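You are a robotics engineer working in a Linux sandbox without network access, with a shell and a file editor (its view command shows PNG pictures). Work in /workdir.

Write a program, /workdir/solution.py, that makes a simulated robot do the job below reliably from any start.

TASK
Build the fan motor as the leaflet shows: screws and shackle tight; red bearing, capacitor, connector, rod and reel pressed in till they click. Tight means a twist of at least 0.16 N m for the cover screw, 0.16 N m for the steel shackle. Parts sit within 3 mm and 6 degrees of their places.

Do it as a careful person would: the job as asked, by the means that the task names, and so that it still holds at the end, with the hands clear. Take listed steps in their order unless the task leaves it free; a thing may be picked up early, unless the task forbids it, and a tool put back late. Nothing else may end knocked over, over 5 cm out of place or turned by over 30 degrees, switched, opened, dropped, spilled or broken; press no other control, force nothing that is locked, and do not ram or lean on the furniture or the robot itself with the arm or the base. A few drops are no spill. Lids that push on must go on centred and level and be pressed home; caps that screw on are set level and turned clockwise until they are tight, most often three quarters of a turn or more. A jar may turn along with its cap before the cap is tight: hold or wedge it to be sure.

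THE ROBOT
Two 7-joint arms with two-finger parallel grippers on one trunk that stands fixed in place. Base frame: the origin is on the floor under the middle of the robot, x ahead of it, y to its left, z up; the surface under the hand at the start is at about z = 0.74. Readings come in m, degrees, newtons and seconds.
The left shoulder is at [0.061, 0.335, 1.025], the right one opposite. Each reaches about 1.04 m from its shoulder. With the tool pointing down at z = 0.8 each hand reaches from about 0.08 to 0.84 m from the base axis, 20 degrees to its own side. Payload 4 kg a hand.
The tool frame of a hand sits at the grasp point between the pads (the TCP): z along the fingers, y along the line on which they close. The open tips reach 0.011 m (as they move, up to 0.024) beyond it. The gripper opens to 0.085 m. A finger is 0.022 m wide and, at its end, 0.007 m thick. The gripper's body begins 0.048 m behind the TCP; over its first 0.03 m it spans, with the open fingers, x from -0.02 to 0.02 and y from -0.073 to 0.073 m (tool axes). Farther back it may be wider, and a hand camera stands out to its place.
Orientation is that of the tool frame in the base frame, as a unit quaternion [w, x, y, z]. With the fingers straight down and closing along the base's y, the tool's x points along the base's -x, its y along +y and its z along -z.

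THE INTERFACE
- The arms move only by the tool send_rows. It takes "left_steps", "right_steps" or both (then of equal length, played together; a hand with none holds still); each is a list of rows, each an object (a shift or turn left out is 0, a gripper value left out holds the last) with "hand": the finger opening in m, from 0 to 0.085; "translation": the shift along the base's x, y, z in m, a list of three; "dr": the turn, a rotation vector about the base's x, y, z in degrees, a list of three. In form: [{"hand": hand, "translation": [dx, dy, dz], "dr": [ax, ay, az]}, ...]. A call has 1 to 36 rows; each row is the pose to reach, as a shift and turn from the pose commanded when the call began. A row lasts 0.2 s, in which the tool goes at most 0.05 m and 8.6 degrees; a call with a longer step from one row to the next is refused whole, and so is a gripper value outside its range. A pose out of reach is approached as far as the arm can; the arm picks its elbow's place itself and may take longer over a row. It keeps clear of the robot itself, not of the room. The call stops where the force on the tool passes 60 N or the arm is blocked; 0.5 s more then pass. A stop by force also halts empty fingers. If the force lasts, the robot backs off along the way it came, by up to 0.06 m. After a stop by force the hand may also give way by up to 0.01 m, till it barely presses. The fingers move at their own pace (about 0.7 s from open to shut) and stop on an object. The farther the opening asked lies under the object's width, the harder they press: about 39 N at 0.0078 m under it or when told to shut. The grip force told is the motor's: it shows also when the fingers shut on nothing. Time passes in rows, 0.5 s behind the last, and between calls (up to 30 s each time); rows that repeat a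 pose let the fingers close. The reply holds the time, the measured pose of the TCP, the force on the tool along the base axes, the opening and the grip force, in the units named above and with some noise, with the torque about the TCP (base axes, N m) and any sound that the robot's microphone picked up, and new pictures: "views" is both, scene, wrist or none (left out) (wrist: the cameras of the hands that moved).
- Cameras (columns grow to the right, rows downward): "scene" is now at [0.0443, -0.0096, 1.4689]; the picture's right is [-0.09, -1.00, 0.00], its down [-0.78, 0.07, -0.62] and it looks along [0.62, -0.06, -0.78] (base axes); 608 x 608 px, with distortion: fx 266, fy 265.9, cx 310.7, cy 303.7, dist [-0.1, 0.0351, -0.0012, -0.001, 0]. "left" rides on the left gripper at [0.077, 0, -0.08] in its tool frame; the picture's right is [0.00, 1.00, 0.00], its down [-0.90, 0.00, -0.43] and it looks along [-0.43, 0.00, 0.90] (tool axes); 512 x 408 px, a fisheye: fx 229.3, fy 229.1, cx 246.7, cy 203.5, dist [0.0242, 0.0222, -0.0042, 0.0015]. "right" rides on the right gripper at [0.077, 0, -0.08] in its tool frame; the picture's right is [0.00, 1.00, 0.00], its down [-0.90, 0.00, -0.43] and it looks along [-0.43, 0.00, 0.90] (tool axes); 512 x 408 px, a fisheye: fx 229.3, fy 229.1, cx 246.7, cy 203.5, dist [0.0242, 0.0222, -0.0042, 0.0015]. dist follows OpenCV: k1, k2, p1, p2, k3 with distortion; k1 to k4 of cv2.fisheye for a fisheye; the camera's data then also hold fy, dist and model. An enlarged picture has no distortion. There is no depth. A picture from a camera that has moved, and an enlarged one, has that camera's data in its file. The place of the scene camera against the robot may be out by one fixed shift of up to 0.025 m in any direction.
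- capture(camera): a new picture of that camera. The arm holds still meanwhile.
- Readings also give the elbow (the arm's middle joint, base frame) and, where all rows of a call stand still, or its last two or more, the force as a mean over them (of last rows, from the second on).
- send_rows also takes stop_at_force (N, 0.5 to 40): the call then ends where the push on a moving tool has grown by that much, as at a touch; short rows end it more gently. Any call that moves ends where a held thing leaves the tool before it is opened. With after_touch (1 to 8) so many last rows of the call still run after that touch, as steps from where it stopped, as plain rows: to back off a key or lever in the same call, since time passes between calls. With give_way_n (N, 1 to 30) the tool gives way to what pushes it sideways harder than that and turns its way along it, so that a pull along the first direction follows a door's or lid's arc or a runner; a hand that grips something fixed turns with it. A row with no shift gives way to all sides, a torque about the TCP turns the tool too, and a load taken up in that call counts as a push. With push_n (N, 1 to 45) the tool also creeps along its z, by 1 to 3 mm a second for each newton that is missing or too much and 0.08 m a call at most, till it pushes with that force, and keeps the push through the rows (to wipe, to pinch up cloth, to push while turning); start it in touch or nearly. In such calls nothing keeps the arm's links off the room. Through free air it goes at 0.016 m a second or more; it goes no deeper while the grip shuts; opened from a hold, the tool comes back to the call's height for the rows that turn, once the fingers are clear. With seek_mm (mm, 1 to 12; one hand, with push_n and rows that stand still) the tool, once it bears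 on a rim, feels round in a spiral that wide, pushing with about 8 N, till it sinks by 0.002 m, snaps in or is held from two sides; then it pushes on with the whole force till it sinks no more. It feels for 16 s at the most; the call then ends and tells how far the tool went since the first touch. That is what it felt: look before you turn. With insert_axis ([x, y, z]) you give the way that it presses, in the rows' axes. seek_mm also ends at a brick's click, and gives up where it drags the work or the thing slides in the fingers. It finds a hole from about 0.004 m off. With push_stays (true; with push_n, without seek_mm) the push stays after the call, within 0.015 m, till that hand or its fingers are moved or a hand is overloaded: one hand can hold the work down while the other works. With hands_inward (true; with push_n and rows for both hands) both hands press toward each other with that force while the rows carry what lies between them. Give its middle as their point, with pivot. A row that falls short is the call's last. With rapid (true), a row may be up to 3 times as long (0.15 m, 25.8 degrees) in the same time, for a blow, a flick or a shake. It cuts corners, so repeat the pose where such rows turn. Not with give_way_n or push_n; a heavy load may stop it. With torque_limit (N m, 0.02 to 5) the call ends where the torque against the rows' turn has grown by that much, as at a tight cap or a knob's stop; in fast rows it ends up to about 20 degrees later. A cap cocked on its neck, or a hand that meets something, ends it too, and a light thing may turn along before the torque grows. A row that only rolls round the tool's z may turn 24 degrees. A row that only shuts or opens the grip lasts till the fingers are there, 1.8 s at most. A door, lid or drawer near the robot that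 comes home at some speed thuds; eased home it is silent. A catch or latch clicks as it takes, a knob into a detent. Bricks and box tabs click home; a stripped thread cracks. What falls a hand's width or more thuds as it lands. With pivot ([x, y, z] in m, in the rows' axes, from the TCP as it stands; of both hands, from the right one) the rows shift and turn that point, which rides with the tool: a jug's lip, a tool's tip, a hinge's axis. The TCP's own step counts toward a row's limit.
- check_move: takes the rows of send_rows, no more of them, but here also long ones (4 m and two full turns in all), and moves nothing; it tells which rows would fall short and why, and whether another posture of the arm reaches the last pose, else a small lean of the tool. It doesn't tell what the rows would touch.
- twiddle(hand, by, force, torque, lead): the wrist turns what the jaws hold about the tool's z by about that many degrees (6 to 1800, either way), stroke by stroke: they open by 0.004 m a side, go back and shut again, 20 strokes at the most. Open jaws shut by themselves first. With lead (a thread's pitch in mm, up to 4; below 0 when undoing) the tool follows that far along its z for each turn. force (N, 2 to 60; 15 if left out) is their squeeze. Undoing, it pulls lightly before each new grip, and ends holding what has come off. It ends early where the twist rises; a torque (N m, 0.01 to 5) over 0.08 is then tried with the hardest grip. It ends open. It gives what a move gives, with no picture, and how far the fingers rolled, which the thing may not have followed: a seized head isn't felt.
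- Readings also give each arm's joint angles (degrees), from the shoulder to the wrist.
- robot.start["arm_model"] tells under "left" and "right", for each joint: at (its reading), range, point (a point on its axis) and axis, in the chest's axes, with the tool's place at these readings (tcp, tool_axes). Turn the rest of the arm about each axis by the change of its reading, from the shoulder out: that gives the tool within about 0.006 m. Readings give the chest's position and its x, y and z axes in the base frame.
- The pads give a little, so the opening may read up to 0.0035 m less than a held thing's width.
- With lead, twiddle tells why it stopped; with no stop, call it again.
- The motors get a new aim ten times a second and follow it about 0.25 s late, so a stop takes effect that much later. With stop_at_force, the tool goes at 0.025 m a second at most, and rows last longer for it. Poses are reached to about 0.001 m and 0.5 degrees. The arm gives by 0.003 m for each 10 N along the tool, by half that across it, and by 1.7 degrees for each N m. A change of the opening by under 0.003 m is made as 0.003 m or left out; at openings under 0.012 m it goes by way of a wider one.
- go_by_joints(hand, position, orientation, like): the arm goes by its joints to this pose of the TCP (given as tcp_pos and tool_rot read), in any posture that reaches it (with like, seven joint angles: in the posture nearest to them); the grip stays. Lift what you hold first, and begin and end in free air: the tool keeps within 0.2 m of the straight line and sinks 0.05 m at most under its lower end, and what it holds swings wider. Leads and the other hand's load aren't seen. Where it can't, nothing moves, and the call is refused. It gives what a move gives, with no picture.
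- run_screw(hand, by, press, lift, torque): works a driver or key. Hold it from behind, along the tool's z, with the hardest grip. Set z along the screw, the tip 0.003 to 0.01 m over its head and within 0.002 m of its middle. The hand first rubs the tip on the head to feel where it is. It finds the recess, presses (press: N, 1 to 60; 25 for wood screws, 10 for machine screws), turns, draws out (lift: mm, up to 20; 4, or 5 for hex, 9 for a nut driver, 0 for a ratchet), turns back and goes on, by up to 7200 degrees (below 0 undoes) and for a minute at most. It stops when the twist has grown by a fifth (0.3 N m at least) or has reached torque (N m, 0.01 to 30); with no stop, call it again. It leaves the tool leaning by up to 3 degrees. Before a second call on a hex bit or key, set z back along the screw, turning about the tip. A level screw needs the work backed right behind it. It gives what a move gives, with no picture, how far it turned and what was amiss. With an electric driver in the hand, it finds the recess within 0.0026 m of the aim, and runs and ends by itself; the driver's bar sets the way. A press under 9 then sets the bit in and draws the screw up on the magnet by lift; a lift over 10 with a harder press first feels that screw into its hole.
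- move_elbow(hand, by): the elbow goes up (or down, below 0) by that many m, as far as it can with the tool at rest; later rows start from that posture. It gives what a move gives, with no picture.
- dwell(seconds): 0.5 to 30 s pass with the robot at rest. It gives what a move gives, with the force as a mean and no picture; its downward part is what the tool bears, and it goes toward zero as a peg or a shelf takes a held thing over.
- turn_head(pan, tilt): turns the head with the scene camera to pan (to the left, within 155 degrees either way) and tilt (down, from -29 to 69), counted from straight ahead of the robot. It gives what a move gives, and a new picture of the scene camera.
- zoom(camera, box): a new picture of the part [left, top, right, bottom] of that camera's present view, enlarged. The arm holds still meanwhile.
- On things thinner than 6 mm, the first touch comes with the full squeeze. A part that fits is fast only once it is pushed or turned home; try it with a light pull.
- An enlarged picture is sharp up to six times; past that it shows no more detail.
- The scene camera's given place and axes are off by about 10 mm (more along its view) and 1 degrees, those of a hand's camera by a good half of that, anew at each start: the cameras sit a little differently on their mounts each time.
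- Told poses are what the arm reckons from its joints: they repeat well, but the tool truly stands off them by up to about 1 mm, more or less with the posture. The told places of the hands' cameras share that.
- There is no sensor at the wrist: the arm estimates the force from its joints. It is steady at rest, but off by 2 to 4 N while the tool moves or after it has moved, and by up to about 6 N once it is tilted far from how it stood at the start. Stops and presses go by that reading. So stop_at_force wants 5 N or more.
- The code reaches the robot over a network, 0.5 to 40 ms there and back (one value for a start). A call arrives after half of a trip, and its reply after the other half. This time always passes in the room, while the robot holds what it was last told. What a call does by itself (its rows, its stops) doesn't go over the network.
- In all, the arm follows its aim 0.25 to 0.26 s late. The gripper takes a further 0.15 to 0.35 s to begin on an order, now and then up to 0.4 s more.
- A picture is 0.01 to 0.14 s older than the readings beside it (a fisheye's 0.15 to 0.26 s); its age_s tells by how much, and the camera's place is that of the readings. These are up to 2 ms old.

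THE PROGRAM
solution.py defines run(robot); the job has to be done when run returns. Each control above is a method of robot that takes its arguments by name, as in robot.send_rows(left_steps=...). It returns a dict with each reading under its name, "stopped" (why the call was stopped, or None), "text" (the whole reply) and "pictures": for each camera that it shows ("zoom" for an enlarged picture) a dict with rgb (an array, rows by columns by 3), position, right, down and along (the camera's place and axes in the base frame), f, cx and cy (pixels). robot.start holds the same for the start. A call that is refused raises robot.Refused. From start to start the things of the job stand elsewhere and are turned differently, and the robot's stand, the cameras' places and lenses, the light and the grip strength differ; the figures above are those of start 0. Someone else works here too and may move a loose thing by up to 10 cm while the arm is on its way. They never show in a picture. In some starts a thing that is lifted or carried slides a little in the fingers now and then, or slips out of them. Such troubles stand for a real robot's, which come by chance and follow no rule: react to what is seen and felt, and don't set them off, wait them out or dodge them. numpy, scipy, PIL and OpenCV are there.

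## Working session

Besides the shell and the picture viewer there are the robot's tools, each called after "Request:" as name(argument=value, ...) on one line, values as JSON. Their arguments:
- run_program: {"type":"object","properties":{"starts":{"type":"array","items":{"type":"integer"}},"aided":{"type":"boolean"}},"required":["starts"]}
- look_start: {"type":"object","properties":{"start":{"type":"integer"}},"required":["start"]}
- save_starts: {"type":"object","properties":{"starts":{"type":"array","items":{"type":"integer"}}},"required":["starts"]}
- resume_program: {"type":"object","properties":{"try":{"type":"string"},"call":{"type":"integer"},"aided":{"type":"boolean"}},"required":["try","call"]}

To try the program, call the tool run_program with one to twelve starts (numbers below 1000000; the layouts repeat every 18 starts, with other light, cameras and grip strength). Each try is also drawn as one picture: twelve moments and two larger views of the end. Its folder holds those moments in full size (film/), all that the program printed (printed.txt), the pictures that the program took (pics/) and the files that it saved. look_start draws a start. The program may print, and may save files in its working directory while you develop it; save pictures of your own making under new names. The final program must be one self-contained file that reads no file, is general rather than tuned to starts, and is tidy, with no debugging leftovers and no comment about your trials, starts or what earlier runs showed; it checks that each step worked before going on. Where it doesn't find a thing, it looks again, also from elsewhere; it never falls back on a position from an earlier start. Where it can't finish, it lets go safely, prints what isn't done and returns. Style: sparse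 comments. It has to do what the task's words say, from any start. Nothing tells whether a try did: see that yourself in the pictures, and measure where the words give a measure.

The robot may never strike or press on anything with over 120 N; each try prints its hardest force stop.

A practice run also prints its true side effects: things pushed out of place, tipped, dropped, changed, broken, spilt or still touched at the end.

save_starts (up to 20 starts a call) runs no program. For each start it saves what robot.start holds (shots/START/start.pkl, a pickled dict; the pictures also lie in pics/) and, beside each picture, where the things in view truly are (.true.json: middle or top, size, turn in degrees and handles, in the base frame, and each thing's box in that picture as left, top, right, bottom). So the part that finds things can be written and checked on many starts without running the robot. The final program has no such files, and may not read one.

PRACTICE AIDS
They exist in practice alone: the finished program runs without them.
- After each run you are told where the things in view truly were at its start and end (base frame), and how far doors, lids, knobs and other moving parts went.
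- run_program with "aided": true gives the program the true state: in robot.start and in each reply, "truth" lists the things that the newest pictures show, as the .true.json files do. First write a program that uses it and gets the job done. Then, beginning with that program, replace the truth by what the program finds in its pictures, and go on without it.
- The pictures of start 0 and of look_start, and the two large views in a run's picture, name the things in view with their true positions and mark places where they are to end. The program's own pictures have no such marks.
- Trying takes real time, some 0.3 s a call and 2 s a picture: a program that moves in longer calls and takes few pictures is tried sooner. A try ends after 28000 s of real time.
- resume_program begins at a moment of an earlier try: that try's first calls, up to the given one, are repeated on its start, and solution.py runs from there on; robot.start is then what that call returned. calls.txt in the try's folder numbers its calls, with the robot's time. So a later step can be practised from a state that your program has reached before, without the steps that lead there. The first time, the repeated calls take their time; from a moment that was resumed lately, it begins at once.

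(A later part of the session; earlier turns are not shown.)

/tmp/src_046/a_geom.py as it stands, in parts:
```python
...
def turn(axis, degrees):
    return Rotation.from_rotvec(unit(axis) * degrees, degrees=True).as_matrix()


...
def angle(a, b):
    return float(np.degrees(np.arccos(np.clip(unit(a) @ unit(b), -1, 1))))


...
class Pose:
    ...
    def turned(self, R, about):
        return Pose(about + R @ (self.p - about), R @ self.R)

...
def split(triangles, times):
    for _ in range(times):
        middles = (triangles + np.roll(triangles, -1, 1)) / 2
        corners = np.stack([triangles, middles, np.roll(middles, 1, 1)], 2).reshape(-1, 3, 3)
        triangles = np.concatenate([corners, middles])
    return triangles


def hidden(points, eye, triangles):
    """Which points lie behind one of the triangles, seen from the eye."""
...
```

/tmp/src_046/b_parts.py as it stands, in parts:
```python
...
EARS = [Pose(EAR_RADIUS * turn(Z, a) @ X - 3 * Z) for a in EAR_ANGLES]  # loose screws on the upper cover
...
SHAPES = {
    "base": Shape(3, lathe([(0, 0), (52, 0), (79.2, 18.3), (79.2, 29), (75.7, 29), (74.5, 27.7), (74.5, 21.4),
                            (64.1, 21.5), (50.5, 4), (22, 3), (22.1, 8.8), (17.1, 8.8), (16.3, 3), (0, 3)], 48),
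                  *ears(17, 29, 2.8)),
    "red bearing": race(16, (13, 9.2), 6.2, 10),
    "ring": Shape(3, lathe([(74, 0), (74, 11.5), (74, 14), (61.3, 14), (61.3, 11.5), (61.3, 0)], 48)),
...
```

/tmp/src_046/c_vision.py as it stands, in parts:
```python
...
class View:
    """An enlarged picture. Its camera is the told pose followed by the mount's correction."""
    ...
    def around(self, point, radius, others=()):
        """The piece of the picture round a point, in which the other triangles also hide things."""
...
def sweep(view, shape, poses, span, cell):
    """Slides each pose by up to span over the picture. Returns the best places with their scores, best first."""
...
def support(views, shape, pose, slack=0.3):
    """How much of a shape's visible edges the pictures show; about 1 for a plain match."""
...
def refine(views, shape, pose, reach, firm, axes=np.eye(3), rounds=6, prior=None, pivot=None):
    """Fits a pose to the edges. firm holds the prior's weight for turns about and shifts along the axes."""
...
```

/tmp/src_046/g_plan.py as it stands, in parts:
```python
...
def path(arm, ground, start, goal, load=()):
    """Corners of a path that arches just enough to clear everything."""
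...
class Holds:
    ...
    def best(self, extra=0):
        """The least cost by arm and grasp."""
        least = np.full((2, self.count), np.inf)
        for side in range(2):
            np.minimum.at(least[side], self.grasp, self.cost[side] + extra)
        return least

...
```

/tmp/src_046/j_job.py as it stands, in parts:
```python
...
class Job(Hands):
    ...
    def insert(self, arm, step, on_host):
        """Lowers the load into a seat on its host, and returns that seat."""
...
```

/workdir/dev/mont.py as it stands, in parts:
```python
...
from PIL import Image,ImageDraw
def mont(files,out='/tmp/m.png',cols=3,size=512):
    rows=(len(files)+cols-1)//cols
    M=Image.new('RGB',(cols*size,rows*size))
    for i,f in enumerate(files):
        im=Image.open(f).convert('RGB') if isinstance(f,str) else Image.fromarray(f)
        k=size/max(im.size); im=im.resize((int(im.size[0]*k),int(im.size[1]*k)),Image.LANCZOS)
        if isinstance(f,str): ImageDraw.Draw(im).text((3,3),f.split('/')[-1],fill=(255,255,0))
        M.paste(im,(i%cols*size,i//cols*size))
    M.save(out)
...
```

Request:
run_program(starts=[116,117,118,119,120,121,122,123,124,125,126,127])

```text
start 116: the program ran to its end; ended at 2302 s after 1366 calls; force stops 0; side effects: none; picture: runs/046_start116/film.png
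truly, at the start (base frame, m): rotor ring middle [0.527, 0.268, 0.759], turned 1.0 degrees; copper stator middle [0.704, 0.14, 0.802], turned -90.0 degrees; brass spacer middle [0.451, -0.085, 0.75], turned -119.0 degrees; blue bearing middle [0.705, -0.099, 0.757], turned 87.0 degrees; top motor cover middle [0.672, -0.315, 0.769], turned -90.0 degrees; white bracket middle [0.534, 0.11, 0.763], turned -90.0 degrees; brown canopy middle [0.714, 0.285, 0.791], turned -90.0 degrees; red bearing middle [0.609, 0.15, 0.757], turned -24.0 degrees; yellow capacitor middle [0.778, -0.111, 0.76], turned 11.0 degrees; green connector middle [0.463, -0.178, 0.758], turned 114.0 degrees; short down rod middle [0.734, -0.165, 0.821], turned -90.0 degrees; steel shackle middle [0.54, -0.427, 0.766], turned -103.0 degrees; rubber reel middle [0.544, -0.34, 0.769], turned -90.0 degrees; cross screwdriver middle [0.487, -0.315, 0.767], turned -90.0 degrees; lower motor cover middle [0.577, -0.04, 0.766], turned -90.0 degrees; fan job board middle [0.619, -0.04, 0.754], turned -90.0 degrees
truly, at the end (base frame, m): rotor ring middle [0.582, -0.039, 0.781], turned -3.0 degrees; copper stator middle [0.582, -0.039, 0.804], turned -98.0 degrees; brass spacer middle [0.582, -0.039, 0.796], turned -123.0 degrees; top motor cover middle [0.575, -0.039, 0.798], turned -92.0 degrees; white bracket middle [0.582, -0.038, 0.82], turned -98.0 degrees; brown canopy middle [0.582, -0.039, 0.855], turned -165.0 degrees; red bearing middle [0.583, -0.039, 0.761], turned -28.0 degrees; cover screw middle [0.498, -0.038, 0.781], turned 58.0 degrees; cover screw middle [0.624, -0.114, 0.781], turned 19.0 degrees; green connector middle [0.586, -0.014, 0.83], turned -99.0 degrees; short down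 rod middle [0.582, -0.039, 0.9], turned -98.0 degrees; steel shackle middle [0.582, -0.039, 0.981], turned -101.0 degrees; rubber reel middle [0.582, -0.039, 0.996], turned -101.0 degrees; cross screwdriver middle [0.49, -0.32, 0.767], turned -90.0 degrees
fitting the screw 3: the fingers cannot get at the screw 3
fitting the capacitor: the right arm stopped: stopped in row 5 (right hand): the held thing left the tool; the commanded pose is now the measured one
fitting the shackle: the right arm stopped: stopped in row 4 (right hand): the held thing left the tool; the commanded pose is now the measured one
fitting the shackle: the right arm stopped: stopped in row 3 (right hand): the held thing left the tool; the commanded pose is now the measured one
The fan motor is built.

start 117: the program ran to its end; ended at 2490 s after 1471 calls; force stops 0; side effects: none; picture: runs/046_start117/film.png
truly, at the start (base frame, m): rotor ring middle [0.461, 0.392, 0.757], turned 69.0 degrees; copper stator middle [0.654, 0.19, 0.802], turned -90.0 degrees; brass spacer middle [0.599, -0.132, 0.756], turned 110.0 degrees; blue bearing middle [0.646, -0.061, 0.757], turned 10.0 degrees; top motor cover middle [0.622, -0.265, 0.769], turned -90.0 degrees; white bracket middle [0.484, 0.16, 0.763], turned -90.0 degrees; brown canopy middle [0.722, 0.392, 0.786], turned 162.0 degrees; red bearing middle [0.504, 0.239, 0.757], turned 20.0 degrees; cover screw middle [0.4, -0.064, 0.743], turned 56.0 degrees; yellow capacitor middle [0.695, -0.068, 0.76], turned 29.0 degrees; green connector middle [0.496, -0.118, 0.758], turned 5.0 degrees; short down rod middle [0.684, -0.115, 0.821], turned -90.0 degrees; steel shackle middle [0.579, -0.39, 0.763], turned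 -175.0 degrees; rubber reel middle [0.494, -0.29, 0.769], turned -90.0 degrees; cross screwdriver middle [0.437, -0.265, 0.767], turned -90.0 degrees; lower motor cover middle [0.526, 0.01, 0.766], turned -90.0 degrees
truly, at the end (base frame, m): rotor ring middle [0.535, 0.011, 0.781], turned 63.0 degrees; copper stator middle [0.534, 0.011, 0.804], turned -98.0 degrees; brass spacer middle [0.535, 0.012, 0.796], turned 105.0 degrees; blue bearing middle [0.535, 0.011, 0.805], turned 20.0 degrees; top motor cover middle [0.528, 0.012, 0.798], turned -93.0 degrees; white bracket middle [0.535, 0.012, 0.82], turned -97.0 degrees; brown canopy middle [0.534, 0.011, 0.855], turned 117.0 degrees; red bearing middle [0.534, 0.011, 0.761], turned 14.0 degrees; cover screw middle [0.581, 0.082, 0.781], turned -150.0 degrees; cover screw middle [0.572, -0.065, 0.781], turned 2.0 degrees; yellow capacitor middle [0.532, -0.014, 0.834], turned -96.0 degrees; green connector middle [0.538, 0.036, 0.83], turned -96.0 degrees; short down rod middle [0.535, 0.011, 0.9], turned -91.0 degrees; steel shackle middle [0.535, 0.011, 0.981], turned -93.0 degrees; rubber reel middle [0.535, 0.011, 0.996], turned -91.0 degrees; cross screwdriver middle [0.44, -0.265, 0.767], turned -90.0 degrees
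The fan motor is built.

start 118: the program ran to its end; ended at 2173 s after 1278 calls; force stops 0; side effects: none; picture: runs/046_start118/film.png
truly, at the start (base frame, m): rotor ring middle [0.47, 0.417, 0.759], turned -179.0 degrees; copper stator middle [0.604, 0.24, 0.802], turned -90.0 degrees; brass spacer middle [0.634, 0.005, 0.756], turned -90.0 degrees; blue bearing middle [0.634, 0.083, 0.757], turned -27.0 degrees; top motor cover middle [0.572, -0.215, 0.769], turned -90.0 degrees; white bracket middle [0.477, 0.265, 0.762], turned -7.0 degrees; brown canopy middle [0.613, 0.429, 0.791], turned 178.0 degrees; red bearing middle [0.634, 0.142, 0.757], turned -44.0 degrees; cover screw middle [0.388, -0.064, 0.756], turned 127.0 degrees; cover screw middle [0.444, -0.185, 0.76], turned -90.0 degrees; yellow capacitor middle [0.552, -0.098, 0.76], turned 24.0 degrees; green connector middle [0.456, -0.072, 0.758], turned -38.0 degrees; short down rod middle [0.634, -0.065, 0.821], turned -90.0 degrees; steel shackle middle [0.444, -0.295, 0.777], turned -90.0 degrees; rubber reel middle [0.444, -0.24, 0.769], turned -90.0 degrees; cross screwdriver middle [0.387, -0.215, 0.767], turned -90.0 degrees
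truly, at the end (base frame, m): rotor ring middle [0.486, 0.059, 0.781], turned 160.0 degrees; copper stator middle [0.485, 0.059, 0.804], turned -95.0 degrees; brass spacer middle [0.485, 0.059, 0.796], turned -54.0 degrees; blue bearing middle [0.485, 0.06, 0.805], turned -37.0 degrees; top motor cover middle [0.477, 0.06, 0.798], turned -95.0 degrees; white bracket middle [0.485, 0.06, 0.82], turned -97.0 degrees; brown canopy middle [0.485, 0.059, 0.855], turned 173.0 degrees; red bearing middle [0.485, 0.059, 0.761], turned -51.0 degrees; cover screw middle [0.521, -0.018, 0.781], turned 100.0 degrees; cover screw middle [0.534, 0.128, 0.781], turned 177.0 degrees; yellow capacitor middle [0.482, 0.034, 0.834], turned 82.0 degrees; green connector middle [0.488, 0.084, 0.83], turned -95.0 degrees; short down rod middle [0.485, 0.059, 0.9], turned -96.0 degrees; steel shackle middle [0.485, 0.059, 0.981], turned -97.0 degrees; rubber reel middle [0.485, 0.059, 0.996], turned -99.0 degrees; cross screwdriver middle [0.389, -0.215, 0.767], turned -89.0 degrees
tightening the screws: the left arm stopped: stopped in row 4 (left hand): the held thing left the tool; the commanded pose is now the measured one
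fitting the connector: the right arm stopped: stopped in row 6 (right hand): the held thing left the tool; the commanded pose is now the measured one
The fan motor is built.

start 119: the program ran to its end; ended at 2357 s after 1447 calls; force stops 0; side effects: none; picture: runs/046_start119/film.png
truly, at the start (base frame, m): rotor ring middle [0.382, 0.33, 0.759], turned -11.0 degrees; copper stator middle [0.554, 0.14, 0.802], turned -90.0 degrees; brass spacer middle [0.296, -0.028, 0.744], turned -119.0 degrees; blue bearing middle [0.608, -0.111, 0.757], turned 76.0 degrees; top motor cover middle [0.522, -0.315, 0.769], turned -90.0 degrees; white bracket middle [0.421, 0.137, 0.762], turned 120.0 degrees; brown canopy middle [0.617, 0.349, 0.786], turned 31.0 degrees; red bearing middle [0.584, 0.025, 0.757], turned -90.0 degrees; cover screw middle [0.538, -0.074, 0.755], turned -70.0 degrees; cover screw middle [0.394, -0.25, 0.76], turned -90.0 degrees; cover screw middle [0.394, -0.285, 0.76], turned -90.0 degrees; yellow capacitor middle [0.315, -0.171, 0.76], turned -177.0 degrees; green connector middle [0.289, -0.096, 0.746], turned 170.0 degrees; short down rod middle [0.584, -0.165, 0.821], turned -90.0 degrees; steel shackle middle [0.394, -0.395, 0.777], turned -90.0 degrees; rubber reel middle [0.394, -0.34, 0.769], turned -90.0 degrees
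truly, at the end (base frame, m): rotor ring middle [0.434, -0.039, 0.781], turned -70.0 degrees; copper stator middle [0.433, -0.04, 0.804], turned -124.0 degrees; brass spacer middle [0.433, -0.04, 0.796], turned -148.0 degrees; blue bearing middle [0.434, -0.04, 0.805], turned 87.0 degrees; top motor cover middle [0.429, -0.034, 0.798], turned -139.0 degrees; white bracket middle [0.434, -0.04, 0.82], turned -123.0 degrees; brown canopy middle [0.433, -0.04, 0.855], turned -7.0 degrees; red bearing middle [0.433, -0.04, 0.761], turned -109.0 degrees; cover screw middle [0.353, -0.011, 0.781], turned -156.0 degrees; cover screw middle [0.449, -0.123, 0.781], turned -37.0 degrees; yellow capacitor middle [0.42, -0.061, 0.834], turned 57.0 degrees; green connector middle [0.447, -0.019, 0.83], turned -123.0 degrees; short down rod middle [0.433, -0.04, 0.9], turned -110.0 degrees; steel shackle middle [0.433, -0.04, 0.981], turned 56.0 degrees; rubber reel middle [0.433, -0.04, 0.996], turned -125.0 degrees; cross screwdriver middle [0.338, -0.316, 0.767], turned -89.0 degrees
fitting the cover: the right arm stopped: stopped in row 8 (right hand): the held thing left the tool; the commanded pose is now the measured one
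fitting the screw 1: the screw 1 does not go into its place
fitting the screw 2: the screw 2 does not go into its place
The fan motor is built.

start 120: the program ran to its end; ended at 2495 s after 1489 calls; force stops 0; side effects: none; picture: runs/046_start120/film.png
truly, at the start (base frame, m): rotor ring middle [0.354, 0.31, 0.759], turned -90.0 degrees; copper stator middle [0.504, 0.19, 0.802], turned -90.0 degrees; brass spacer middle [0.516, -0.066, 0.756], turned -119.0 degrees; blue bearing middle [0.534, 0.01, 0.757], turned -90.0 degrees; top motor cover middle [0.472, -0.265, 0.769], turned -90.0 degrees; white bracket middle [0.334, 0.16, 0.763], turned -90.0 degrees; brown canopy middle [0.531, 0.366, 0.791], turned -173.0 degrees; red bearing middle [0.531, 0.09, 0.757], turned 72.0 degrees; cover screw middle [0.272, 0.053, 0.755], turned 62.0 degrees; cover screw middle [0.475, -0.371, 0.755], turned -82.0 degrees; cover screw middle [0.383, -0.389, 0.748], turned -121.0 degrees; yellow capacitor middle [0.454, -0.14, 0.76], turned 23.0 degrees; green connector middle [0.244, -0.016, 0.749], turned -176.0 degrees; short down rod middle [0.534, -0.115, 0.821], turned -90.0 degrees; steel shackle middle [0.344, -0.345, 0.777], turned -90.0 degrees; rubber reel middle [0.344, -0.29, 0.769], turned -90.0 degrees
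truly, at the end (base frame, m): rotor ring middle [0.385, 0.012, 0.781], turned -136.0 degrees; copper stator middle [0.385, 0.012, 0.804], turned -94.0 degrees; brass spacer middle [0.385, 0.012, 0.796], turned -63.0 degrees; blue bearing middle [0.385, 0.012, 0.805], turned -93.0 degrees; top motor cover middle [0.377, 0.013, 0.798], turned -90.0 degrees; white bracket middle [0.386, 0.012, 0.82], turned -93.0 degrees; brown canopy middle [0.385, 0.012, 0.855], turned -174.0 degrees; red bearing middle [0.385, 0.011, 0.761], turned 74.0 degrees; cover screw middle [0.427, 0.085, 0.781], turned -126.0 degrees; cover screw middle [0.3, 0.011, 0.781], turned 80.0 degrees; cover screw middle [0.428, -0.062, 0.781], turned 80.0 degrees; yellow capacitor middle [0.384, -0.013, 0.834], turned 88.0 degrees; green connector middle [0.387, 0.037, 0.83], turned -94.0 degrees; short down rod middle [0.385, 0.012, 0.9], turned -92.0 degrees; steel shackle middle [0.385, 0.012, 0.981], turned 89.0 degrees; rubber reel middle [0.385, 0.012, 0.996], turned -88.0 degrees
The fan motor is built.

start 121: the program ran to its end; ended at 2094 s after 1242 calls; force stops 0; side effects: none; picture: runs/046_start121/film.png
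truly, at the start (base frame, m): rotor ring middle [0.366, 0.433, 0.759], turned 130.0 degrees; copper stator middle [0.554, 0.24, 0.802], turned -90.0 degrees; brass spacer middle [0.574, -0.021, 0.756], turned -2.0 degrees; blue bearing middle [0.584, 0.06, 0.757], turned -90.0 degrees; top motor cover middle [0.522, -0.215, 0.769], turned -90.0 degrees; white bracket middle [0.428, 0.22, 0.762], turned -5.0 degrees; brown canopy middle [0.596, 0.394, 0.791], turned -168.0 degrees; red bearing middle [0.584, 0.125, 0.757], turned -90.0 degrees; cover screw middle [0.394, -0.185, 0.76], turned -90.0 degrees; yellow capacitor middle [0.3, -0.024, 0.756], turned 180.0 degrees; green connector middle [0.364, -0.065, 0.761], turned -90.0 degrees; short down rod middle [0.584, -0.065, 0.821], turned -90.0 degrees; steel shackle middle [0.503, -0.338, 0.764], turned -179.0 degrees; rubber reel middle [0.394, -0.24, 0.769], turned -90.0 degrees; lower motor cover middle [0.427, 0.06, 0.766], turned -90.0 degrees; fan job board middle [0.469, 0.06, 0.754], turned -90.0 degrees
truly, at the end (base frame, m): rotor ring middle [0.435, 0.062, 0.781], turned 77.0 degrees; copper stator middle [0.435, 0.062, 0.804], turned -94.0 degrees; brass spacer middle [0.435, 0.062, 0.796], turned -26.0 degrees; blue bearing middle [0.435, 0.062, 0.805], turned -95.0 degrees; top motor cover middle [0.427, 0.063, 0.798], turned -91.0 degrees; white bracket middle [0.435, 0.062, 0.82], turned -95.0 degrees; brown canopy middle [0.435, 0.062, 0.855], turned 178.0 degrees; red bearing middle [0.435, 0.061, 0.761], turned -97.0 degrees; cover screw middle [0.479, 0.134, 0.781], turned -159.0 degrees; cover screw middle [0.475, -0.013, 0.781], turned 149.0 degrees; yellow capacitor middle [0.433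, 0.036, 0.834], turned 85.0 degrees; green connector middle [0.437, 0.086, 0.83], turned -96.0 degrees; short down rod middle [0.435, 0.062, 0.9], turned -94.0 degrees; steel shackle middle [0.435, 0.062, 0.981], turned 87.0 degrees; rubber reel middle [0.435, 0.062, 0.996], turned -93.0 degrees; cross screwdriver middle [0.339, -0.215, 0.767], turned -90.0 degrees
The fan motor is built.

start 122: the program ran to its end; ended at 2633 s after 1581 calls; force stops 0; side effects: none; picture: runs/046_start122/film.png
truly, at the start (base frame, m): rotor ring middle [0.446, 0.395, 0.759], turned 81.0 degrees; copper stator middle [0.604, 0.19, 0.802], turned -90.0 degrees; brass spacer middle [0.678, 0.048, 0.756], turned -42.0 degrees; blue bearing middle [0.351, 0.197, 0.753], turned 81.0 degrees; top motor cover middle [0.572, -0.265, 0.769], turned -90.0 degrees; white bracket middle [0.483, 0.177, 0.762], turned 96.0 degrees; brown canopy middle [0.688, 0.375, 0.787], turned 161.0 degrees; red bearing middle [0.634, 0.075, 0.757], turned -90.0 degrees; cover screw middle [0.444, -0.2, 0.76], turned -90.0 degrees; yellow capacitor middle [0.593, -0.068, 0.76], turned 29.0 degrees; green connector middle [0.659, -0.021, 0.758], turned -3.0 degrees; short down rod middle [0.634, -0.115, 0.821], turned -90.0 degrees; steel shackle middle [0.443, -0.358, 0.766], turned -7.0 degrees; rubber reel middle [0.444, -0.29, 0.769], turned -90.0 degrees; cross screwdriver middle [0.387, -0.265, 0.767], turned -90.0 degrees; lower motor cover middle [0.477, 0.01, 0.766], turned -90.0 degrees
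truly, at the end (base frame, m): rotor ring middle [0.486, 0.009, 0.781], turned 67.0 degrees; copper stator middle [0.485, 0.01, 0.804], turned -90.0 degrees; brass spacer middle [0.485, 0.009, 0.796], turned -50.0 degrees; blue bearing middle [0.486, 0.009, 0.805], turned 55.0 degrees; top motor cover middle [0.478, 0.009, 0.798], turned -91.0 degrees; white bracket middle [0.486, 0.01, 0.82], turned -97.0 degrees; brown canopy middle [0.486, 0.01, 0.855], turned 142.0 degrees; red bearing middle [0.485, 0.009, 0.761], turned -94.0 degrees; cover screw middle [0.525, -0.066, 0.781], turned 70.0 degrees; cover screw middle [0.4, 0.012, 0.781], turned 41.0 degrees; yellow capacitor middle [0.483, -0.016, 0.834], turned -98.0 degrees; green connector middle [0.489, 0.034, 0.83], turned -96.0 degrees; short down rod middle [0.485, 0.01, 0.9], turned -97.0 degrees; steel shackle middle [0.485, 0.01, 0.981], turned -96.0 degrees; rubber reel middle [0.485, 0.01, 0.996], turned -98.0 degrees; cross screwdriver middle [0.39, -0.266, 0.767], turned -90.0 degrees
The fan motor is built.

start 123: the program ran to its end; ended at 2145 s after 1284 calls; force stops 0; side effects: none; picture: runs/046_start123/film.png
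truly, at the start (base frame, m): rotor ring middle [0.504, 0.41, 0.759], turned -90.0 degrees; copper stator middle [0.654, 0.29, 0.802], turned -90.0 degrees; brass spacer middle [0.716, -0.055, 0.756], turned -3.0 degrees; blue bearing middle [0.721, 0.154, 0.757], turned -147.0 degrees; top motor cover middle [0.622, -0.165, 0.769], turned -90.0 degrees; white bracket middle [0.484, 0.26, 0.763], turned -90.0 degrees; brown canopy middle [0.663, 0.484, 0.791], turned -176.0 degrees; red bearing middle [0.653, 0.192, 0.757], turned 115.0 degrees; yellow capacitor middle [0.721, 0.041, 0.76], turned 1.0 degrees; green connector middle [0.594, -0.011, 0.758], turned -160.0 degrees; short down rod middle [0.684, -0.015, 0.821], turned -90.0 degrees; steel shackle middle [0.494, -0.245, 0.777], turned -90.0 degrees; rubber reel middle [0.494, -0.19, 0.769], turned -90.0 degrees; cross screwdriver middle [0.437, -0.165, 0.767], turned -90.0 degrees; lower motor cover middle [0.527, 0.11, 0.766], turned -90.0 degrees; fan job board middle [0.569, 0.11, 0.754], turned -90.0 degrees
truly, at the end (base frame, m): rotor ring middle [0.535, 0.108, 0.781], turned -95.0 degrees; copper stator middle [0.535, 0.109, 0.804], turned -87.0 degrees; blue bearing middle [0.535, 0.108, 0.805], turned -148.0 degrees; top motor cover middle [0.528, 0.109, 0.798], turned -91.0 degrees; white bracket middle [0.535, 0.109, 0.82], turned -89.0 degrees; brown canopy middle [0.535, 0.109, 0.855], turned -173.0 degrees; red bearing middle [0.535, 0.109, 0.761], turned 111.0 degrees; cover screw middle [0.579, 0.181, 0.781], turned 33.0 degrees; green connector middle [0.534, 0.134, 0.83], turned -88.0 degrees; short down rod middle [0.535, 0.109, 0.9], turned -95.0 degrees; steel shackle middle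 [0.535, 0.109, 0.981], turned -88.0 degrees; rubber reel middle [0.535, 0.109, 0.996], turned -89.0 degrees; cross screwdriver middle [0.439, -0.166, 0.767], turned -89.0 degrees
fitting the capacitor: the right arm stopped: stopped in row 5 (right hand): the held thing left the tool; the commanded pose is now the measured one
The fan motor is built.

start 124: the program ran to its end; ended at 2457 s after 1485 calls; force stops 0; side effects: none; picture: runs/046_start124/film.png
truly, at the start (base frame, m): rotor ring middle [0.554, 0.26, 0.759], turned -90.0 degrees; copper stator middle [0.704, 0.14, 0.802], turned -90.0 degrees; brass spacer middle [0.778, 0.023, 0.756], turned 94.0 degrees; blue bearing middle [0.702, -0.048, 0.757], turned -136.0 degrees; top motor cover middle [0.672, -0.315, 0.769], turned -90.0 degrees; white bracket middle [0.534, 0.11, 0.763], turned -90.0 degrees; brown canopy middle [0.716, 0.348, 0.791], turned 116.0 degrees; red bearing middle [0.734, 0.025, 0.757], turned -90.0 degrees; cover screw middle [0.464, -0.07, 0.756], turned 102.0 degrees; cover screw middle [0.544, -0.25, 0.76], turned -90.0 degrees; cover screw middle [0.544, -0.285, 0.76], turned -90.0 degrees; yellow capacitor middle [0.561, -0.179, 0.76], turned 24.0 degrees; green connector middle [0.678, -0.193, 0.758], turned 105.0 degrees; short down rod middle [0.734, -0.165, 0.821], turned -90.0 degrees; steel shackle middle [0.544, -0.395, 0.777], turned -90.0 degrees; rubber reel middle [0.544, -0.34, 0.769], turned -90.0 degrees
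truly, at the end (base frame, m): rotor ring middle [0.585, -0.039, 0.781], turned -86.0 degrees; copper stator middle [0.585, -0.039, 0.804], turned -86.0 degrees; brass spacer middle [0.585, -0.039, 0.796], turned 62.0 degrees; blue bearing middle [0.585, -0.039, 0.805], turned -148.0 degrees; top motor cover middle [0.578, -0.04, 0.798], turned -88.0 degrees; white bracket middle [0.585, -0.039, 0.82], turned -87.0 degrees; brown canopy middle [0.585, -0.039, 0.855], turned 107.0 degrees; red bearing middle [0.585, -0.039, 0.761], turned -87.0 degrees; cover screw middle [0.625, 0.036, 0.781], turned -107.0 degrees; cover screw middle [0.5, -0.041, 0.781], turned 41.0 degrees; cover screw middle [0.629, -0.111, 0.781], turned 8.0 degrees; yellow capacitor middle [0.586, -0.064, 0.834], turned -87.0 degrees; green connector middle [0.584, -0.014, 0.83], turned -88.0 degrees; short down rod middle [0.585, -0.039, 0.9], turned -90.0 degrees; steel shackle middle [0.585, -0.039, 0.981], turned -88.0 degrees; rubber reel middle [0.585, -0.039, 0.996], turned -86.0 degrees
fitting the cover: the right arm stopped: stopped in row 3 (right hand): the held thing left the tool; the commanded pose is now the measured one
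The fan motor is built.

start 125: the program ran to its end; ended at 2110 s after 1224 calls; force stops 0; side effects: none; picture: runs/046_start125/film.png
truly, at the start (base frame, m): rotor ring middle [0.451, 0.248, 0.759], turned -91.0 degrees; copper stator middle [0.604, 0.09, 0.802], turned -90.0 degrees; brass spacer middle [0.411, -0.231, 0.756], turned 16.0 degrees; blue bearing middle [0.602, -0.104, 0.757], turned 108.0 degrees; top motor cover middle [0.572, -0.365, 0.769], turned -90.0 degrees; white bracket middle [0.477, 0.1, 0.762], turned -106.0 degrees; brown canopy middle [0.639, 0.253, 0.791], turned -88.0 degrees; red bearing middle [0.634, -0.025, 0.757], turned -90.0 degrees; cover screw middle [0.444, -0.3, 0.76], turned -90.0 degrees; cover screw middle [0.444, -0.335, 0.76], turned -90.0 degrees; yellow capacitor middle [0.53, -0.227, 0.76], turned 26.0 degrees; green connector middle [0.351, -0.003, 0.754], turned -180.0 degrees; short down rod middle [0.634, -0.215, 0.821], turned -90.0 degrees; steel shackle middle [0.444, -0.445, 0.777], turned -90.0 degrees; rubber reel middle [0.444, -0.39, 0.769], turned -90.0 degrees; cross screwdriver middle [0.387, -0.365, 0.767], turned -90.0 degrees
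truly, at the end (base frame, m): rotor ring middle [0.485, -0.089, 0.781], turned -127.0 degrees; copper stator middle [0.485, -0.088, 0.804], turned -95.0 degrees; brass spacer middle [0.486, -0.088, 0.796], turned -8.0 degrees; blue bearing middle [0.485, -0.088, 0.805], turned 113.0 degrees; top motor cover middle [0.478, -0.088, 0.798], turned -94.0 degrees; white bracket middle [0.485, -0.088, 0.82], turned -96.0 degrees; brown canopy middle [0.486, -0.089, 0.855], turned -91.0 degrees; red bearing middle [0.485, -0.088, 0.761], turned -95.0 degrees; cover screw middle [0.522, -0.165, 0.781], turned 106.0 degrees; yellow capacitor middle [0.483, -0.113, 0.834], turned 85.0 degrees; green connector middle [0.488, -0.063, 0.83], turned -96.0 degrees; short down rod middle [0.485, -0.088, 0.9], turned -100.0 degrees; steel shackle middle [0.485, -0.088, 0.981], turned -91.0 degrees; rubber reel middle [0.485, -0.088, 0.996], turned -93.0 degrees; cross screwdriver middle [0.388, -0.367, 0.767], turned -90.0 degrees
The fan motor is built.

start 126: the program ran to its end; ended at 2436 s after 1472 calls; force stops 0; side effects: none; picture: runs/046_start126/film.png
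truly, at the start (base frame, m): rotor ring middle [0.413, 0.305, 0.758], turned 176.0 degrees; copper stator middle [0.554, 0.09, 0.802], turned -90.0 degrees; brass spacer middle [0.501, -0.206, 0.756], turned -141.0 degrees; blue bearing middle [0.6, -0.09, 0.757], turned 28.0 degrees; top motor cover middle [0.522, -0.365, 0.769], turned -90.0 degrees; white bracket middle [0.384, 0.06, 0.763], turned -90.0 degrees; brown canopy middle [0.6, 0.229, 0.791], turned 13.0 degrees; red bearing middle [0.584, -0.025, 0.757], turned -90.0 degrees; cover screw middle [0.416, -0.443, 0.755], turned -64.0 degrees; cover screw middle [0.417, -0.5, 0.743], turned 8.0 degrees; yellow capacitor middle [0.55, -0.121, 0.76], turned 25.0 degrees; green connector middle [0.325, -0.217, 0.758], turned 89.0 degrees; short down rod middle [0.584, -0.215, 0.821], turned -90.0 degrees; steel shackle middle [0.47, -0.511, 0.755], turned 175.0 degrees; rubber reel middle [0.394, -0.39, 0.769], turned -90.0 degrees; lower motor cover middle [0.427, -0.09, 0.766], turned -90.0 degrees
truly, at the end (base frame, m): rotor ring middle [0.435, -0.091, 0.781], turned -171.0 degrees; copper stator middle [0.435, -0.091, 0.804], turned -96.0 degrees; brass spacer middle [0.435, -0.091, 0.796], turned -133.0 degrees; blue bearing middle [0.435, -0.09, 0.805], turned 23.0 degrees; top motor cover middle [0.428, -0.091, 0.798], turned -90.0 degrees; white bracket middle [0.436, -0.09, 0.82], turned -95.0 degrees; brown canopy middle [0.435, -0.09, 0.855], turned 6.0 degrees; red bearing middle [0.435, -0.091, 0.761], turned -93.0 degrees; cover screw middle [0.477, -0.165, 0.781], turned 78.0 degrees; cover screw middle [0.35, -0.091, 0.781], turned -133.0 degrees; yellow capacitor middle [0.433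, -0.116, 0.834], turned -96.0 degrees; green connector middle [0.438, -0.066, 0.83], turned -94.0 degrees; short down rod middle [0.435, -0.091, 0.9], turned -95.0 degrees; steel shackle middle [0.435, -0.091, 0.981], turned 84.0 degrees; rubber reel middle [0.435, -0.091, 0.996], turned -97.0 degrees; cross screwdriver middle [0.339, -0.372, 0.767], turned -90.0 degrees
The fan motor is built.

start 127: the program ran to its end; ended at 2335 s after 1381 calls; force stops 0; side effects: none; picture: runs/046_start127/film.png
truly, at the start (base frame, m): rotor ring middle [0.317, 0.451, 0.759], turned 123.0 degrees; copper stator middle [0.504, 0.29, 0.802], turned -90.0 degrees; brass spacer middle [0.251, 0.086, 0.75], turned 5.0 degrees; blue bearing middle [0.498, 0.121, 0.757], turned 4.0 degrees; top motor cover middle [0.472, -0.165, 0.769], turned -90.0 degrees; white bracket middle [0.334, 0.26, 0.763], turned -90.0 degrees; brown canopy middle [0.514, 0.435, 0.791], turned -90.0 degrees; red bearing middle [0.412, 0.292, 0.757], turned 178.0 degrees; cover screw middle [0.272, 0.128, 0.755], turned -105.0 degrees; cover screw middle [0.344, -0.1, 0.76], turned -90.0 degrees; cover screw middle [0.479, -0.274, 0.755], turned -88.0 degrees; yellow capacitor middle [0.319, -0.298, 0.748], turned 91.0 degrees; green connector middle [0.441, -0.016, 0.758], turned -179.0 degrees; short down rod middle [0.534, -0.015, 0.821], turned -90.0 degrees; steel shackle middle [0.344, -0.245, 0.777], turned -90.0 degrees; rubber reel middle [0.386, -0.338, 0.757], turned -2.0 degrees
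truly, at the end (base frame, m): rotor ring middle [0.386, 0.112, 0.781], turned 59.0 degrees; copper stator middle [0.385, 0.112, 0.804], turned -93.0 degrees; brass spacer middle [0.386, 0.112, 0.796], turned -2.0 degrees; blue bearing middle [0.386, 0.112, 0.805], turned -3.0 degrees; top motor cover middle [0.379, 0.112, 0.798], turned -93.0 degrees; white bracket middle [0.386, 0.112, 0.82], turned -91.0 degrees; brown canopy middle [0.385, 0.112, 0.855], turned -98.0 degrees; red bearing middle [0.385, 0.112, 0.761], turned 175.0 degrees; cover screw middle [0.424, 0.036, 0.781], turned 82.0 degrees; cover screw middle [0.3, 0.116, 0.781], turned 18.0 degrees; cover screw middle [0.431, 0.183, 0.781], turned -137.0 degrees; green connector middle [0.386, 0.137, 0.83], turned 89.0 degrees; short down rod middle [0.386, 0.112, 0.9], turned -92.0 degrees; steel shackle middle [0.386, 0.112, 0.981], turned -91.0 degrees; rubber reel middle [0.386, 0.112, 0.996], turned -92.0 degrees; cross screwdriver middle [0.29, -0.166, 0.767], turned -87.0 degrees
The fan motor is built.
```

```bash
cd /workdir; ls runs/046_start119 | head; ls runs/046_start119/film; ls runs/046_start119/pics | tail -5; tail -3 runs/046_start119/calls.txt; cmp solution.py /tmp/final_046.py && echo same
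```

```text
calls.txt
film
film.png
pics
printed.txt
solution.py
00_0s.png
01_46s.png
02_109s.png
03_211s.png
04_336s.png
05_513s.png
06_786s.png
07_970s.png
08_1197s.png
09_1472s.png
10_1914s.png
11_2357s.png
975_zoom.png
977_zoom.json
977_zoom.png
978_zoom.json
978_zoom.png
1445 2352.4 s send_rows
1446 2355.9 s send_rows
1447 2357.2 s send_rows
same
```

View /workdir/runs/046_start119/film.png

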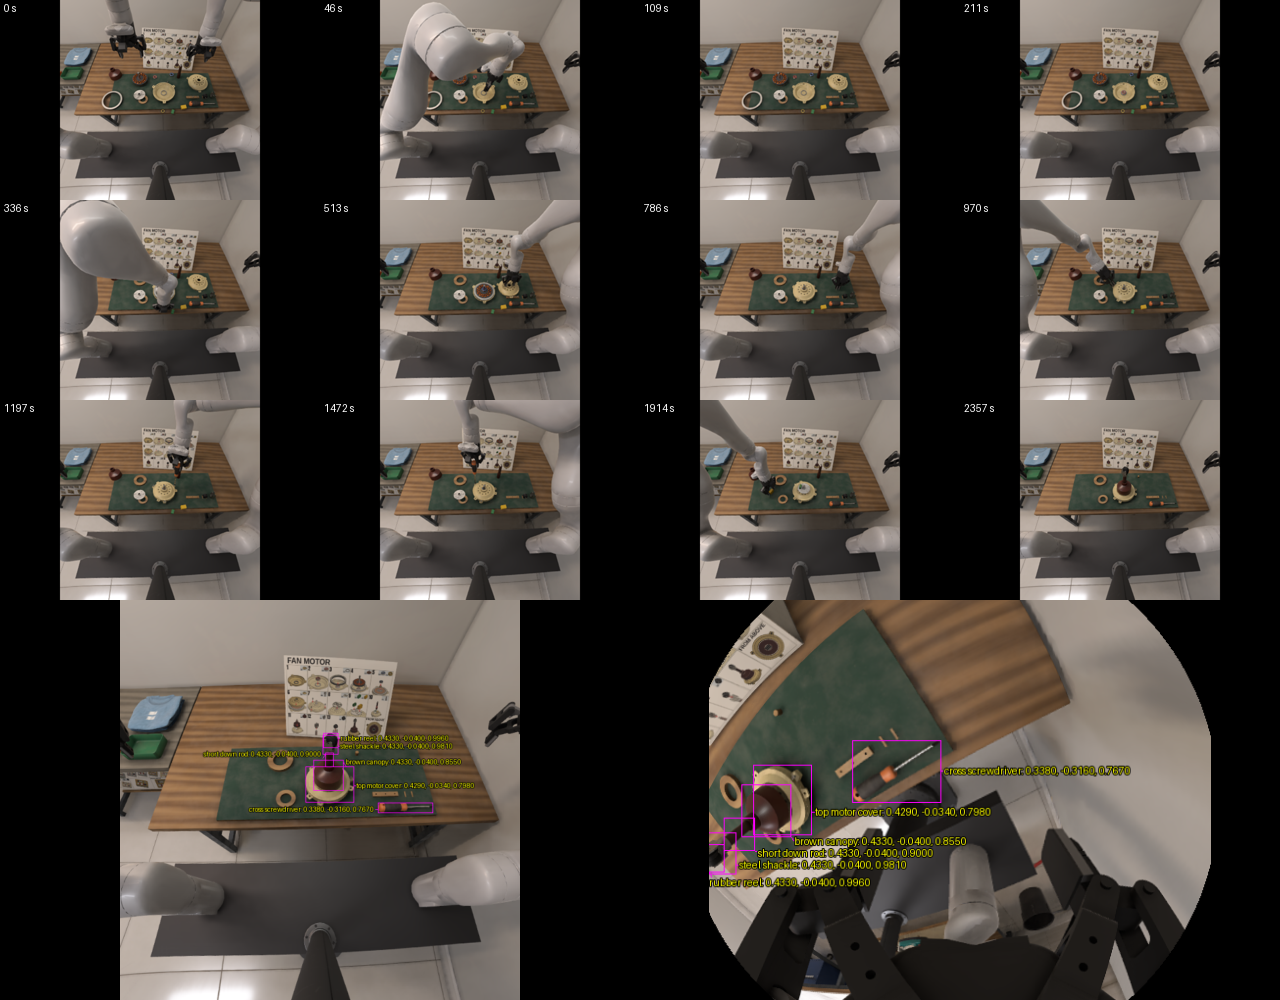

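```bash
cd /workdir; ls runs/046_start119/pics | head -34 | tr '\n' ' '; cat runs/046_start119/pics/978_zoom.json; echo; ls runs/046_start119/pics | wc -l; sed -n 1,12p dev/show.py | cut -c1-200
```

```text
000_left.json 000_left.png 000_right.json 000_right.png 000_scene.json 000_scene.png 010_scene.json 010_scene.png 013_zoom.json 013_zoom.png 021_zoom.json 021_zoom.png 024_zoom.json 024_zoom.png 029_zoom.json 029_zoom.png 035_zoom.json 035_zoom.png 041_zoom.json 041_zoom.png 048_zoom.json 048_zoom.png 053_zoom.json 053_zoom.png 056_zoom.json 056_zoom.png 061_zoom.json 061_zoom.png 067_zoom.json 067_zoom.png 072_zoom.json 072_zoom.png 078_zoom.json 078_zoom.png {"position": [0.547, 0.0812, 1.0838], "right": [0.6502, -0.7597, -0.0112], "down": [-0.6777, -0.5865, 0.4437], "along": [-0.3437, -0.2809, -0.8961], "f": 1910.0, "cx": 76.9, "cy": 709.4, "age_s": 0.209}
590
import sys; sys.path.insert(0,'/workdir/dev')
from tools import *
def unplain(x):
    if isinstance(x,(tuple,list)) and len(x)==3 and isinstance(x[0],str) and x[0]=='P': return Pose(x[1],x[2])
    if isinstance(x,dict): return {k:unplain(v) for k,v in x.items()}
    if isinstance(x,list): return [unplain(v) for v in x]
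    return x
def folder(run): return sorted(glob.glob(f'/workdir/runs/*{run}' if 'start' in run else f'/workdir/runs/{run}*'))[-1]
def K(run,n):
    e=unplain(pickle.load(open(f'{folder(run)}/k{int(n):03d}.pkl','rb'))); v=View.__new__(View)
    v.rgb=cv2.imdecode(e['jpg'],1); v.camera=v.told=e['camera']; v.f=e['f']; v.centre=e['centre']; v.tint=e['tint']; v.hand=e['hand'].astype(float); v.blockers=e['blockers'].astype(float); v.size=np.a
    e['v']=v; return e
```

```bash
cd /workdir; cat > /tmp/v1.py <<'E'
import sys,json; sys.path.insert(0,'/workdir/dev')
from show import *
from PIL import Image
T={116:(582,-39,-92),117:(535,11,-93),118:(485,60,-95),119:(434,-40,-139),120:(385,12,-90),121:(435,62,-91),122:(485,9,-91),123:(535,109,-91),124:(585,-39,-88),125:(485,-88,-94),126:(435,-91,-90),127:(386,112,-93)}
def load(f):
    d=json.load(open(f)); d['rgb']=np.array(Image.open(f[:-4]+'png').convert('RGB')); return View(d)
rows=[]
for s,(x,y,yaw) in T.items():
    fs=sorted(glob.glob(f'runs/046_start{s}/pics/*_zoom.json'),key=lambda f:int(f.split('/')[-1].split('_')[0]))
    last=int(fs[-1].split('/')[-1].split('_')[0]); fs=[f for f in fs if int(f.split('/')[-1].split('_')[0])>last-420]
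    cover=Pose((x,y,781),turn(Z,yaw+90)); row=[]; out=[]
    metas=[(f,json.load(open(f))) for f in fs]
    for ear in EARS:
        pt=cover(ear.p)+10*Z; cands=[]
        for f,d in metas:
            eye=np.array(d['position'])*1000; A=np.array([d['right'],d['down'],d['along']]); l=A@(pt-eye)
            if l[2]<30: continue
            px=l[:2]/l[2]*d['f']+(d['cx'],d['cy']); sc=d['f']/l[2]; W,H=Image.open(f[:-4]+'png').size
            if min(px[0],px[1],W-px[0],H-px[1])<16*sc: continue
            a=angle(eye-pt,Z)
            if hidden(pt[None]+3*Z,eye,np.concatenate([cover(SHAPES['cover'].triangles),(cover+35*Z)(SHAPES['canopy'].triangles)]))[0]: continue
            cands.append((np.sin(np.radians(a))*min(sc,4)/l[2]**.5,f,a))
        hs=np.arange(-2,7.1,0.5); tot=np.zeros(len(hs)); best=None
        for _,f,a in sorted(cands)[::-1][:5]:
            v=load(f); q=sweep(v,SHAPES['cover'],[cover.turned(turn(Z,k),cover.p) for k in (-2,0,2)],16,1)[0][1]
            q=refine([v],SHAPES['cover'],q,3,(0.3,0.3,0.002,0.02,0.02,0.02),rounds=9)
            pc=v.around(q(ear.p)+6*Z,26); q=refine([pc],SHAPES['cover'],q,1.5,(1e3,1e3,1e3,.05,.05,100))
            if support([v],SHAPES['cover'],q)<0.3: continue
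            pc.blockers=q(SHAPES['cover'].triangles)
            sup=np.array([support([pc],SHAPES['screw'],q@ear+(h-5)*Z,0.4) for h in hs]); tot+=sup
            if best is None or sup.max()>best[0]: best=(sup.max(),pc,q)
        if best is None: out.append('--'); row.append(np.zeros((150,150,3),np.uint8)); continue
        out.append('%.1f (%.2f vs at5 %.2f)'%(hs[tot.argmax()],tot.max(),tot[hs==5][0]))
        _,pc,q=best; im=cv2.resize(pc.around(q(ear.p)+8*Z,15).rgb,(150,150),interpolation=cv2.INTER_CUBIC).copy()
        cv2.putText(im,str(s),(2,12),0,0.45,(255,0,0),1); row.append(im)
    print(s,out,flush=True); rows.append(np.hstack(row))
Image.fromarray(np.vstack([np.hstack(rows[i:i+3]) for i in range(0,12,3)])).save('/tmp/m.png')
E
OMP_NUM_THREADS=1 python3 /tmp/v1.py
```

```text
116 ['0.0 (0.28 vs at5 0.15)', '0.0 (2.26 vs at5 1.58)', '-1.0 (0.28 vs at5 0.14)']
117 ['2.0 (1.07 vs at5 0.60)', '0.0 (2.05 vs at5 1.16)', '2.0 (0.29 vs at5 0.16)']
118 ['-2.0 (0.61 vs at5 0.39)', '-2.0 (1.08 vs at5 0.76)', '3.0 (0.38 vs at5 0.23)']
119 ['-2.0 (0.23 vs at5 0.09)', '2.0 (0.50 vs at5 0.23)', '-2.0 (0.36 vs at5 0.26)']
120 ['1.0 (0.57 vs at5 0.30)', '1.0 (1.04 vs at5 0.79)', '-2.0 (0.07 vs at5 0.06)']
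121 ['0.5 (0.62 vs at5 0.39)', '-2.0 (0.89 vs at5 0.56)', '4.5 (0.82 vs at5 0.81)']
122 ['0.5 (0.81 vs at5 0.66)', '0.0 (1.31 vs at5 0.71)', '1.0 (1.16 vs at5 0.53)']
123 ['1.5 (0.56 vs at5 0.40)', '-1.0 (1.44 vs at5 0.90)', '1.0 (0.68 vs at5 0.34)']
124 ['5.5 (0.55 vs at5 0.51)', '0.0 (0.95 vs at5 0.54)', '1.0 (0.55 vs at5 0.31)']
125 ['1.0 (0.78 vs at5 0.44)', '0.0 (1.28 vs at5 0.60)', '0.0 (0.52 vs at5 0.39)']
126 ['1.0 (0.06 vs at5 0.01)', '-2.0 (1.10 vs at5 0.59)', '1.0 (0.93 vs at5 0.76)']
127 ['1.0 (0.59 vs at5 0.30)', '-1.0 (0.49 vs at5 0.26)', '1.0 (0.98 vs at5 0.53)']
```

View /tmp/m.png

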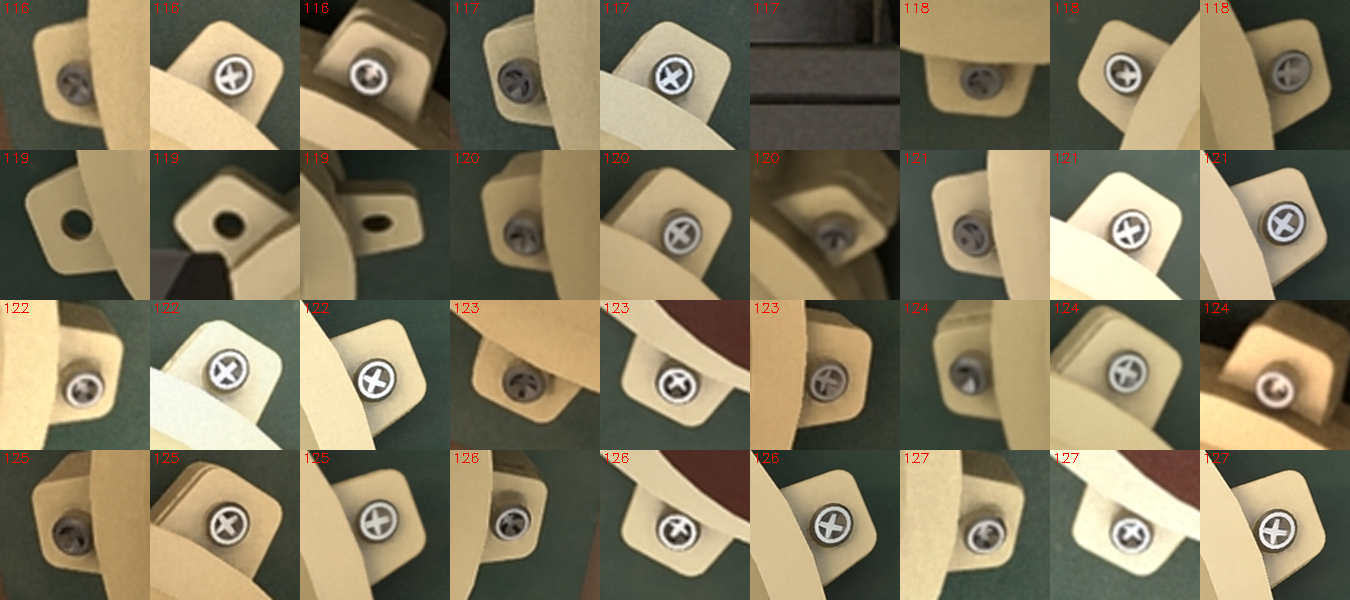

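```bash
cd /workdir; for s in $(seq 116 127); do d=runs/046_start$s; echo "$s pics $(ls $d/pics/*.png | wc -l) last $(ls $d/pics | sed 's/_.*//' | sort -n | tail -1) calls $(wc -l < $d/calls.txt) zooms $(grep -c zoom $d/calls.txt) lastzoom $(grep zoom $d/calls.txt | tail -1)"; done; ls runs/046_start119/pics | sed 's/_.*//' | sort -n | uniq | tail -40 | tr '\n' ' '
```

```text
116 pics 273 last 1432 calls 1366 zooms 269 lastzoom 1363 2294.0 s zoom
117 pics 284 last 1538 calls 1471 zooms 280 lastzoom 1468 2482.3 s zoom
118 pics 255 last 1343 calls 1278 zooms 251 lastzoom 1275 2165.2 s zoom
119 pics 295 last 1513 calls 1447 zooms 291 lastzoom 1444 2349.6 s zoom
120 pics 281 last 1557 calls 1489 zooms 277 lastzoom 1486 2486.0 s zoom
121 pics 238 last 1306 calls 1242 zooms 234 lastzoom 1239 2085.5 s zoom
122 pics 304 last 1650 calls 1581 zooms 300 lastzoom 1578 2623.3 s zoom
123 pics 256 last 1349 calls 1284 zooms 252 lastzoom 1281 2137.4 s zoom
124 pics 290 last 1553 calls 1485 zooms 286 lastzoom 1482 2447.5 s zoom
125 pics 247 last 1289 calls 1224 zooms 243 lastzoom 1221 2101.9 s zoom
126 pics 307 last 1540 calls 1472 zooms 302 lastzoom 1469 2427.9 s zoom
127 pics 263 last 1448 calls 1381 zooms 259 lastzoom 1378 2326.3 s zoom
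1294 1296 1301 1309 1312 1313 1314 1329 1331 1335 1338 1343 1350 1354 1355 1356 1369 1371 1376 1378 1384 1391 1395 1396 1397 1412 1413 1414 1426 1474 1476 1479 1481 1485 1491 1494 1495 1496 1511 1513 
```

```bash
cd /workdir; cat > /tmp/pm.py <<'E'
import sys,glob,json,cv2,numpy as np
from PIL import Image
run,cols,size=sys.argv[1],int(sys.argv[2]),int(sys.argv[3]); i0,i1=map(int,sys.argv[4].split('-'))
fs=sorted(glob.glob(f'/workdir/runs/{run}/pics/*_zoom.png'),key=lambda f:int(f.split('/')[-1].split('_')[0]))
calls=[l.split() for l in open(f'/workdir/runs/{run}/calls.txt') if 'zoom' in l]
ims=[]
for i in range(i0,i1+1):
    im=Image.open(fs[i]).convert('RGB'); im.thumbnail((size,size)); a=np.zeros((size,size,3),np.uint8); a[:im.size[1],:im.size[0]]=im
    cv2.putText(a,f'{i} c{calls[i][0]} {calls[i][1]}s',(2,14),0,0.5,(255,0,0),1); ims.append(a)
ims+=[ims[0]*0]*(-len(ims)%cols)
Image.fromarray(np.vstack([np.hstack(ims[i:i+cols]) for i in range(0,len(ims),cols)])).save('/tmp/m.png')
E
grep zoom runs/046_start119/calls.txt | awk '$2>480 && $2<680 {printf "%d:%s ", NR-1, $2}'
```

```text
84:483.6 85:490.7 86:492.7 87:496.1 88:496.2 89:498.9 90:500.8 91:505.1 92:513.2 93:517.6 94:518.0 95:541.8 96:543.6 97:550.4 98:552.4 99:556.3 100:563.8 101:571.6 102:576.2 103:576.7 104:582.6 105:582.9 106:583.0 107:594.2 108:594.7 109:604.7 110:605.0 111:605.0 112:615.9 113:616.3 114:624.0 115:624.4 116:624.4 117:636.7 118:645.1 119:647.1 120:654.3 121:661.8 122:668.8 123:669.2 124:674.8 125:675.1 126:675.2 
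```

```bash
cd /workdir; python3 /tmp/pm.py 046_start119 5 300 89-108
```

```text
(no output)
```

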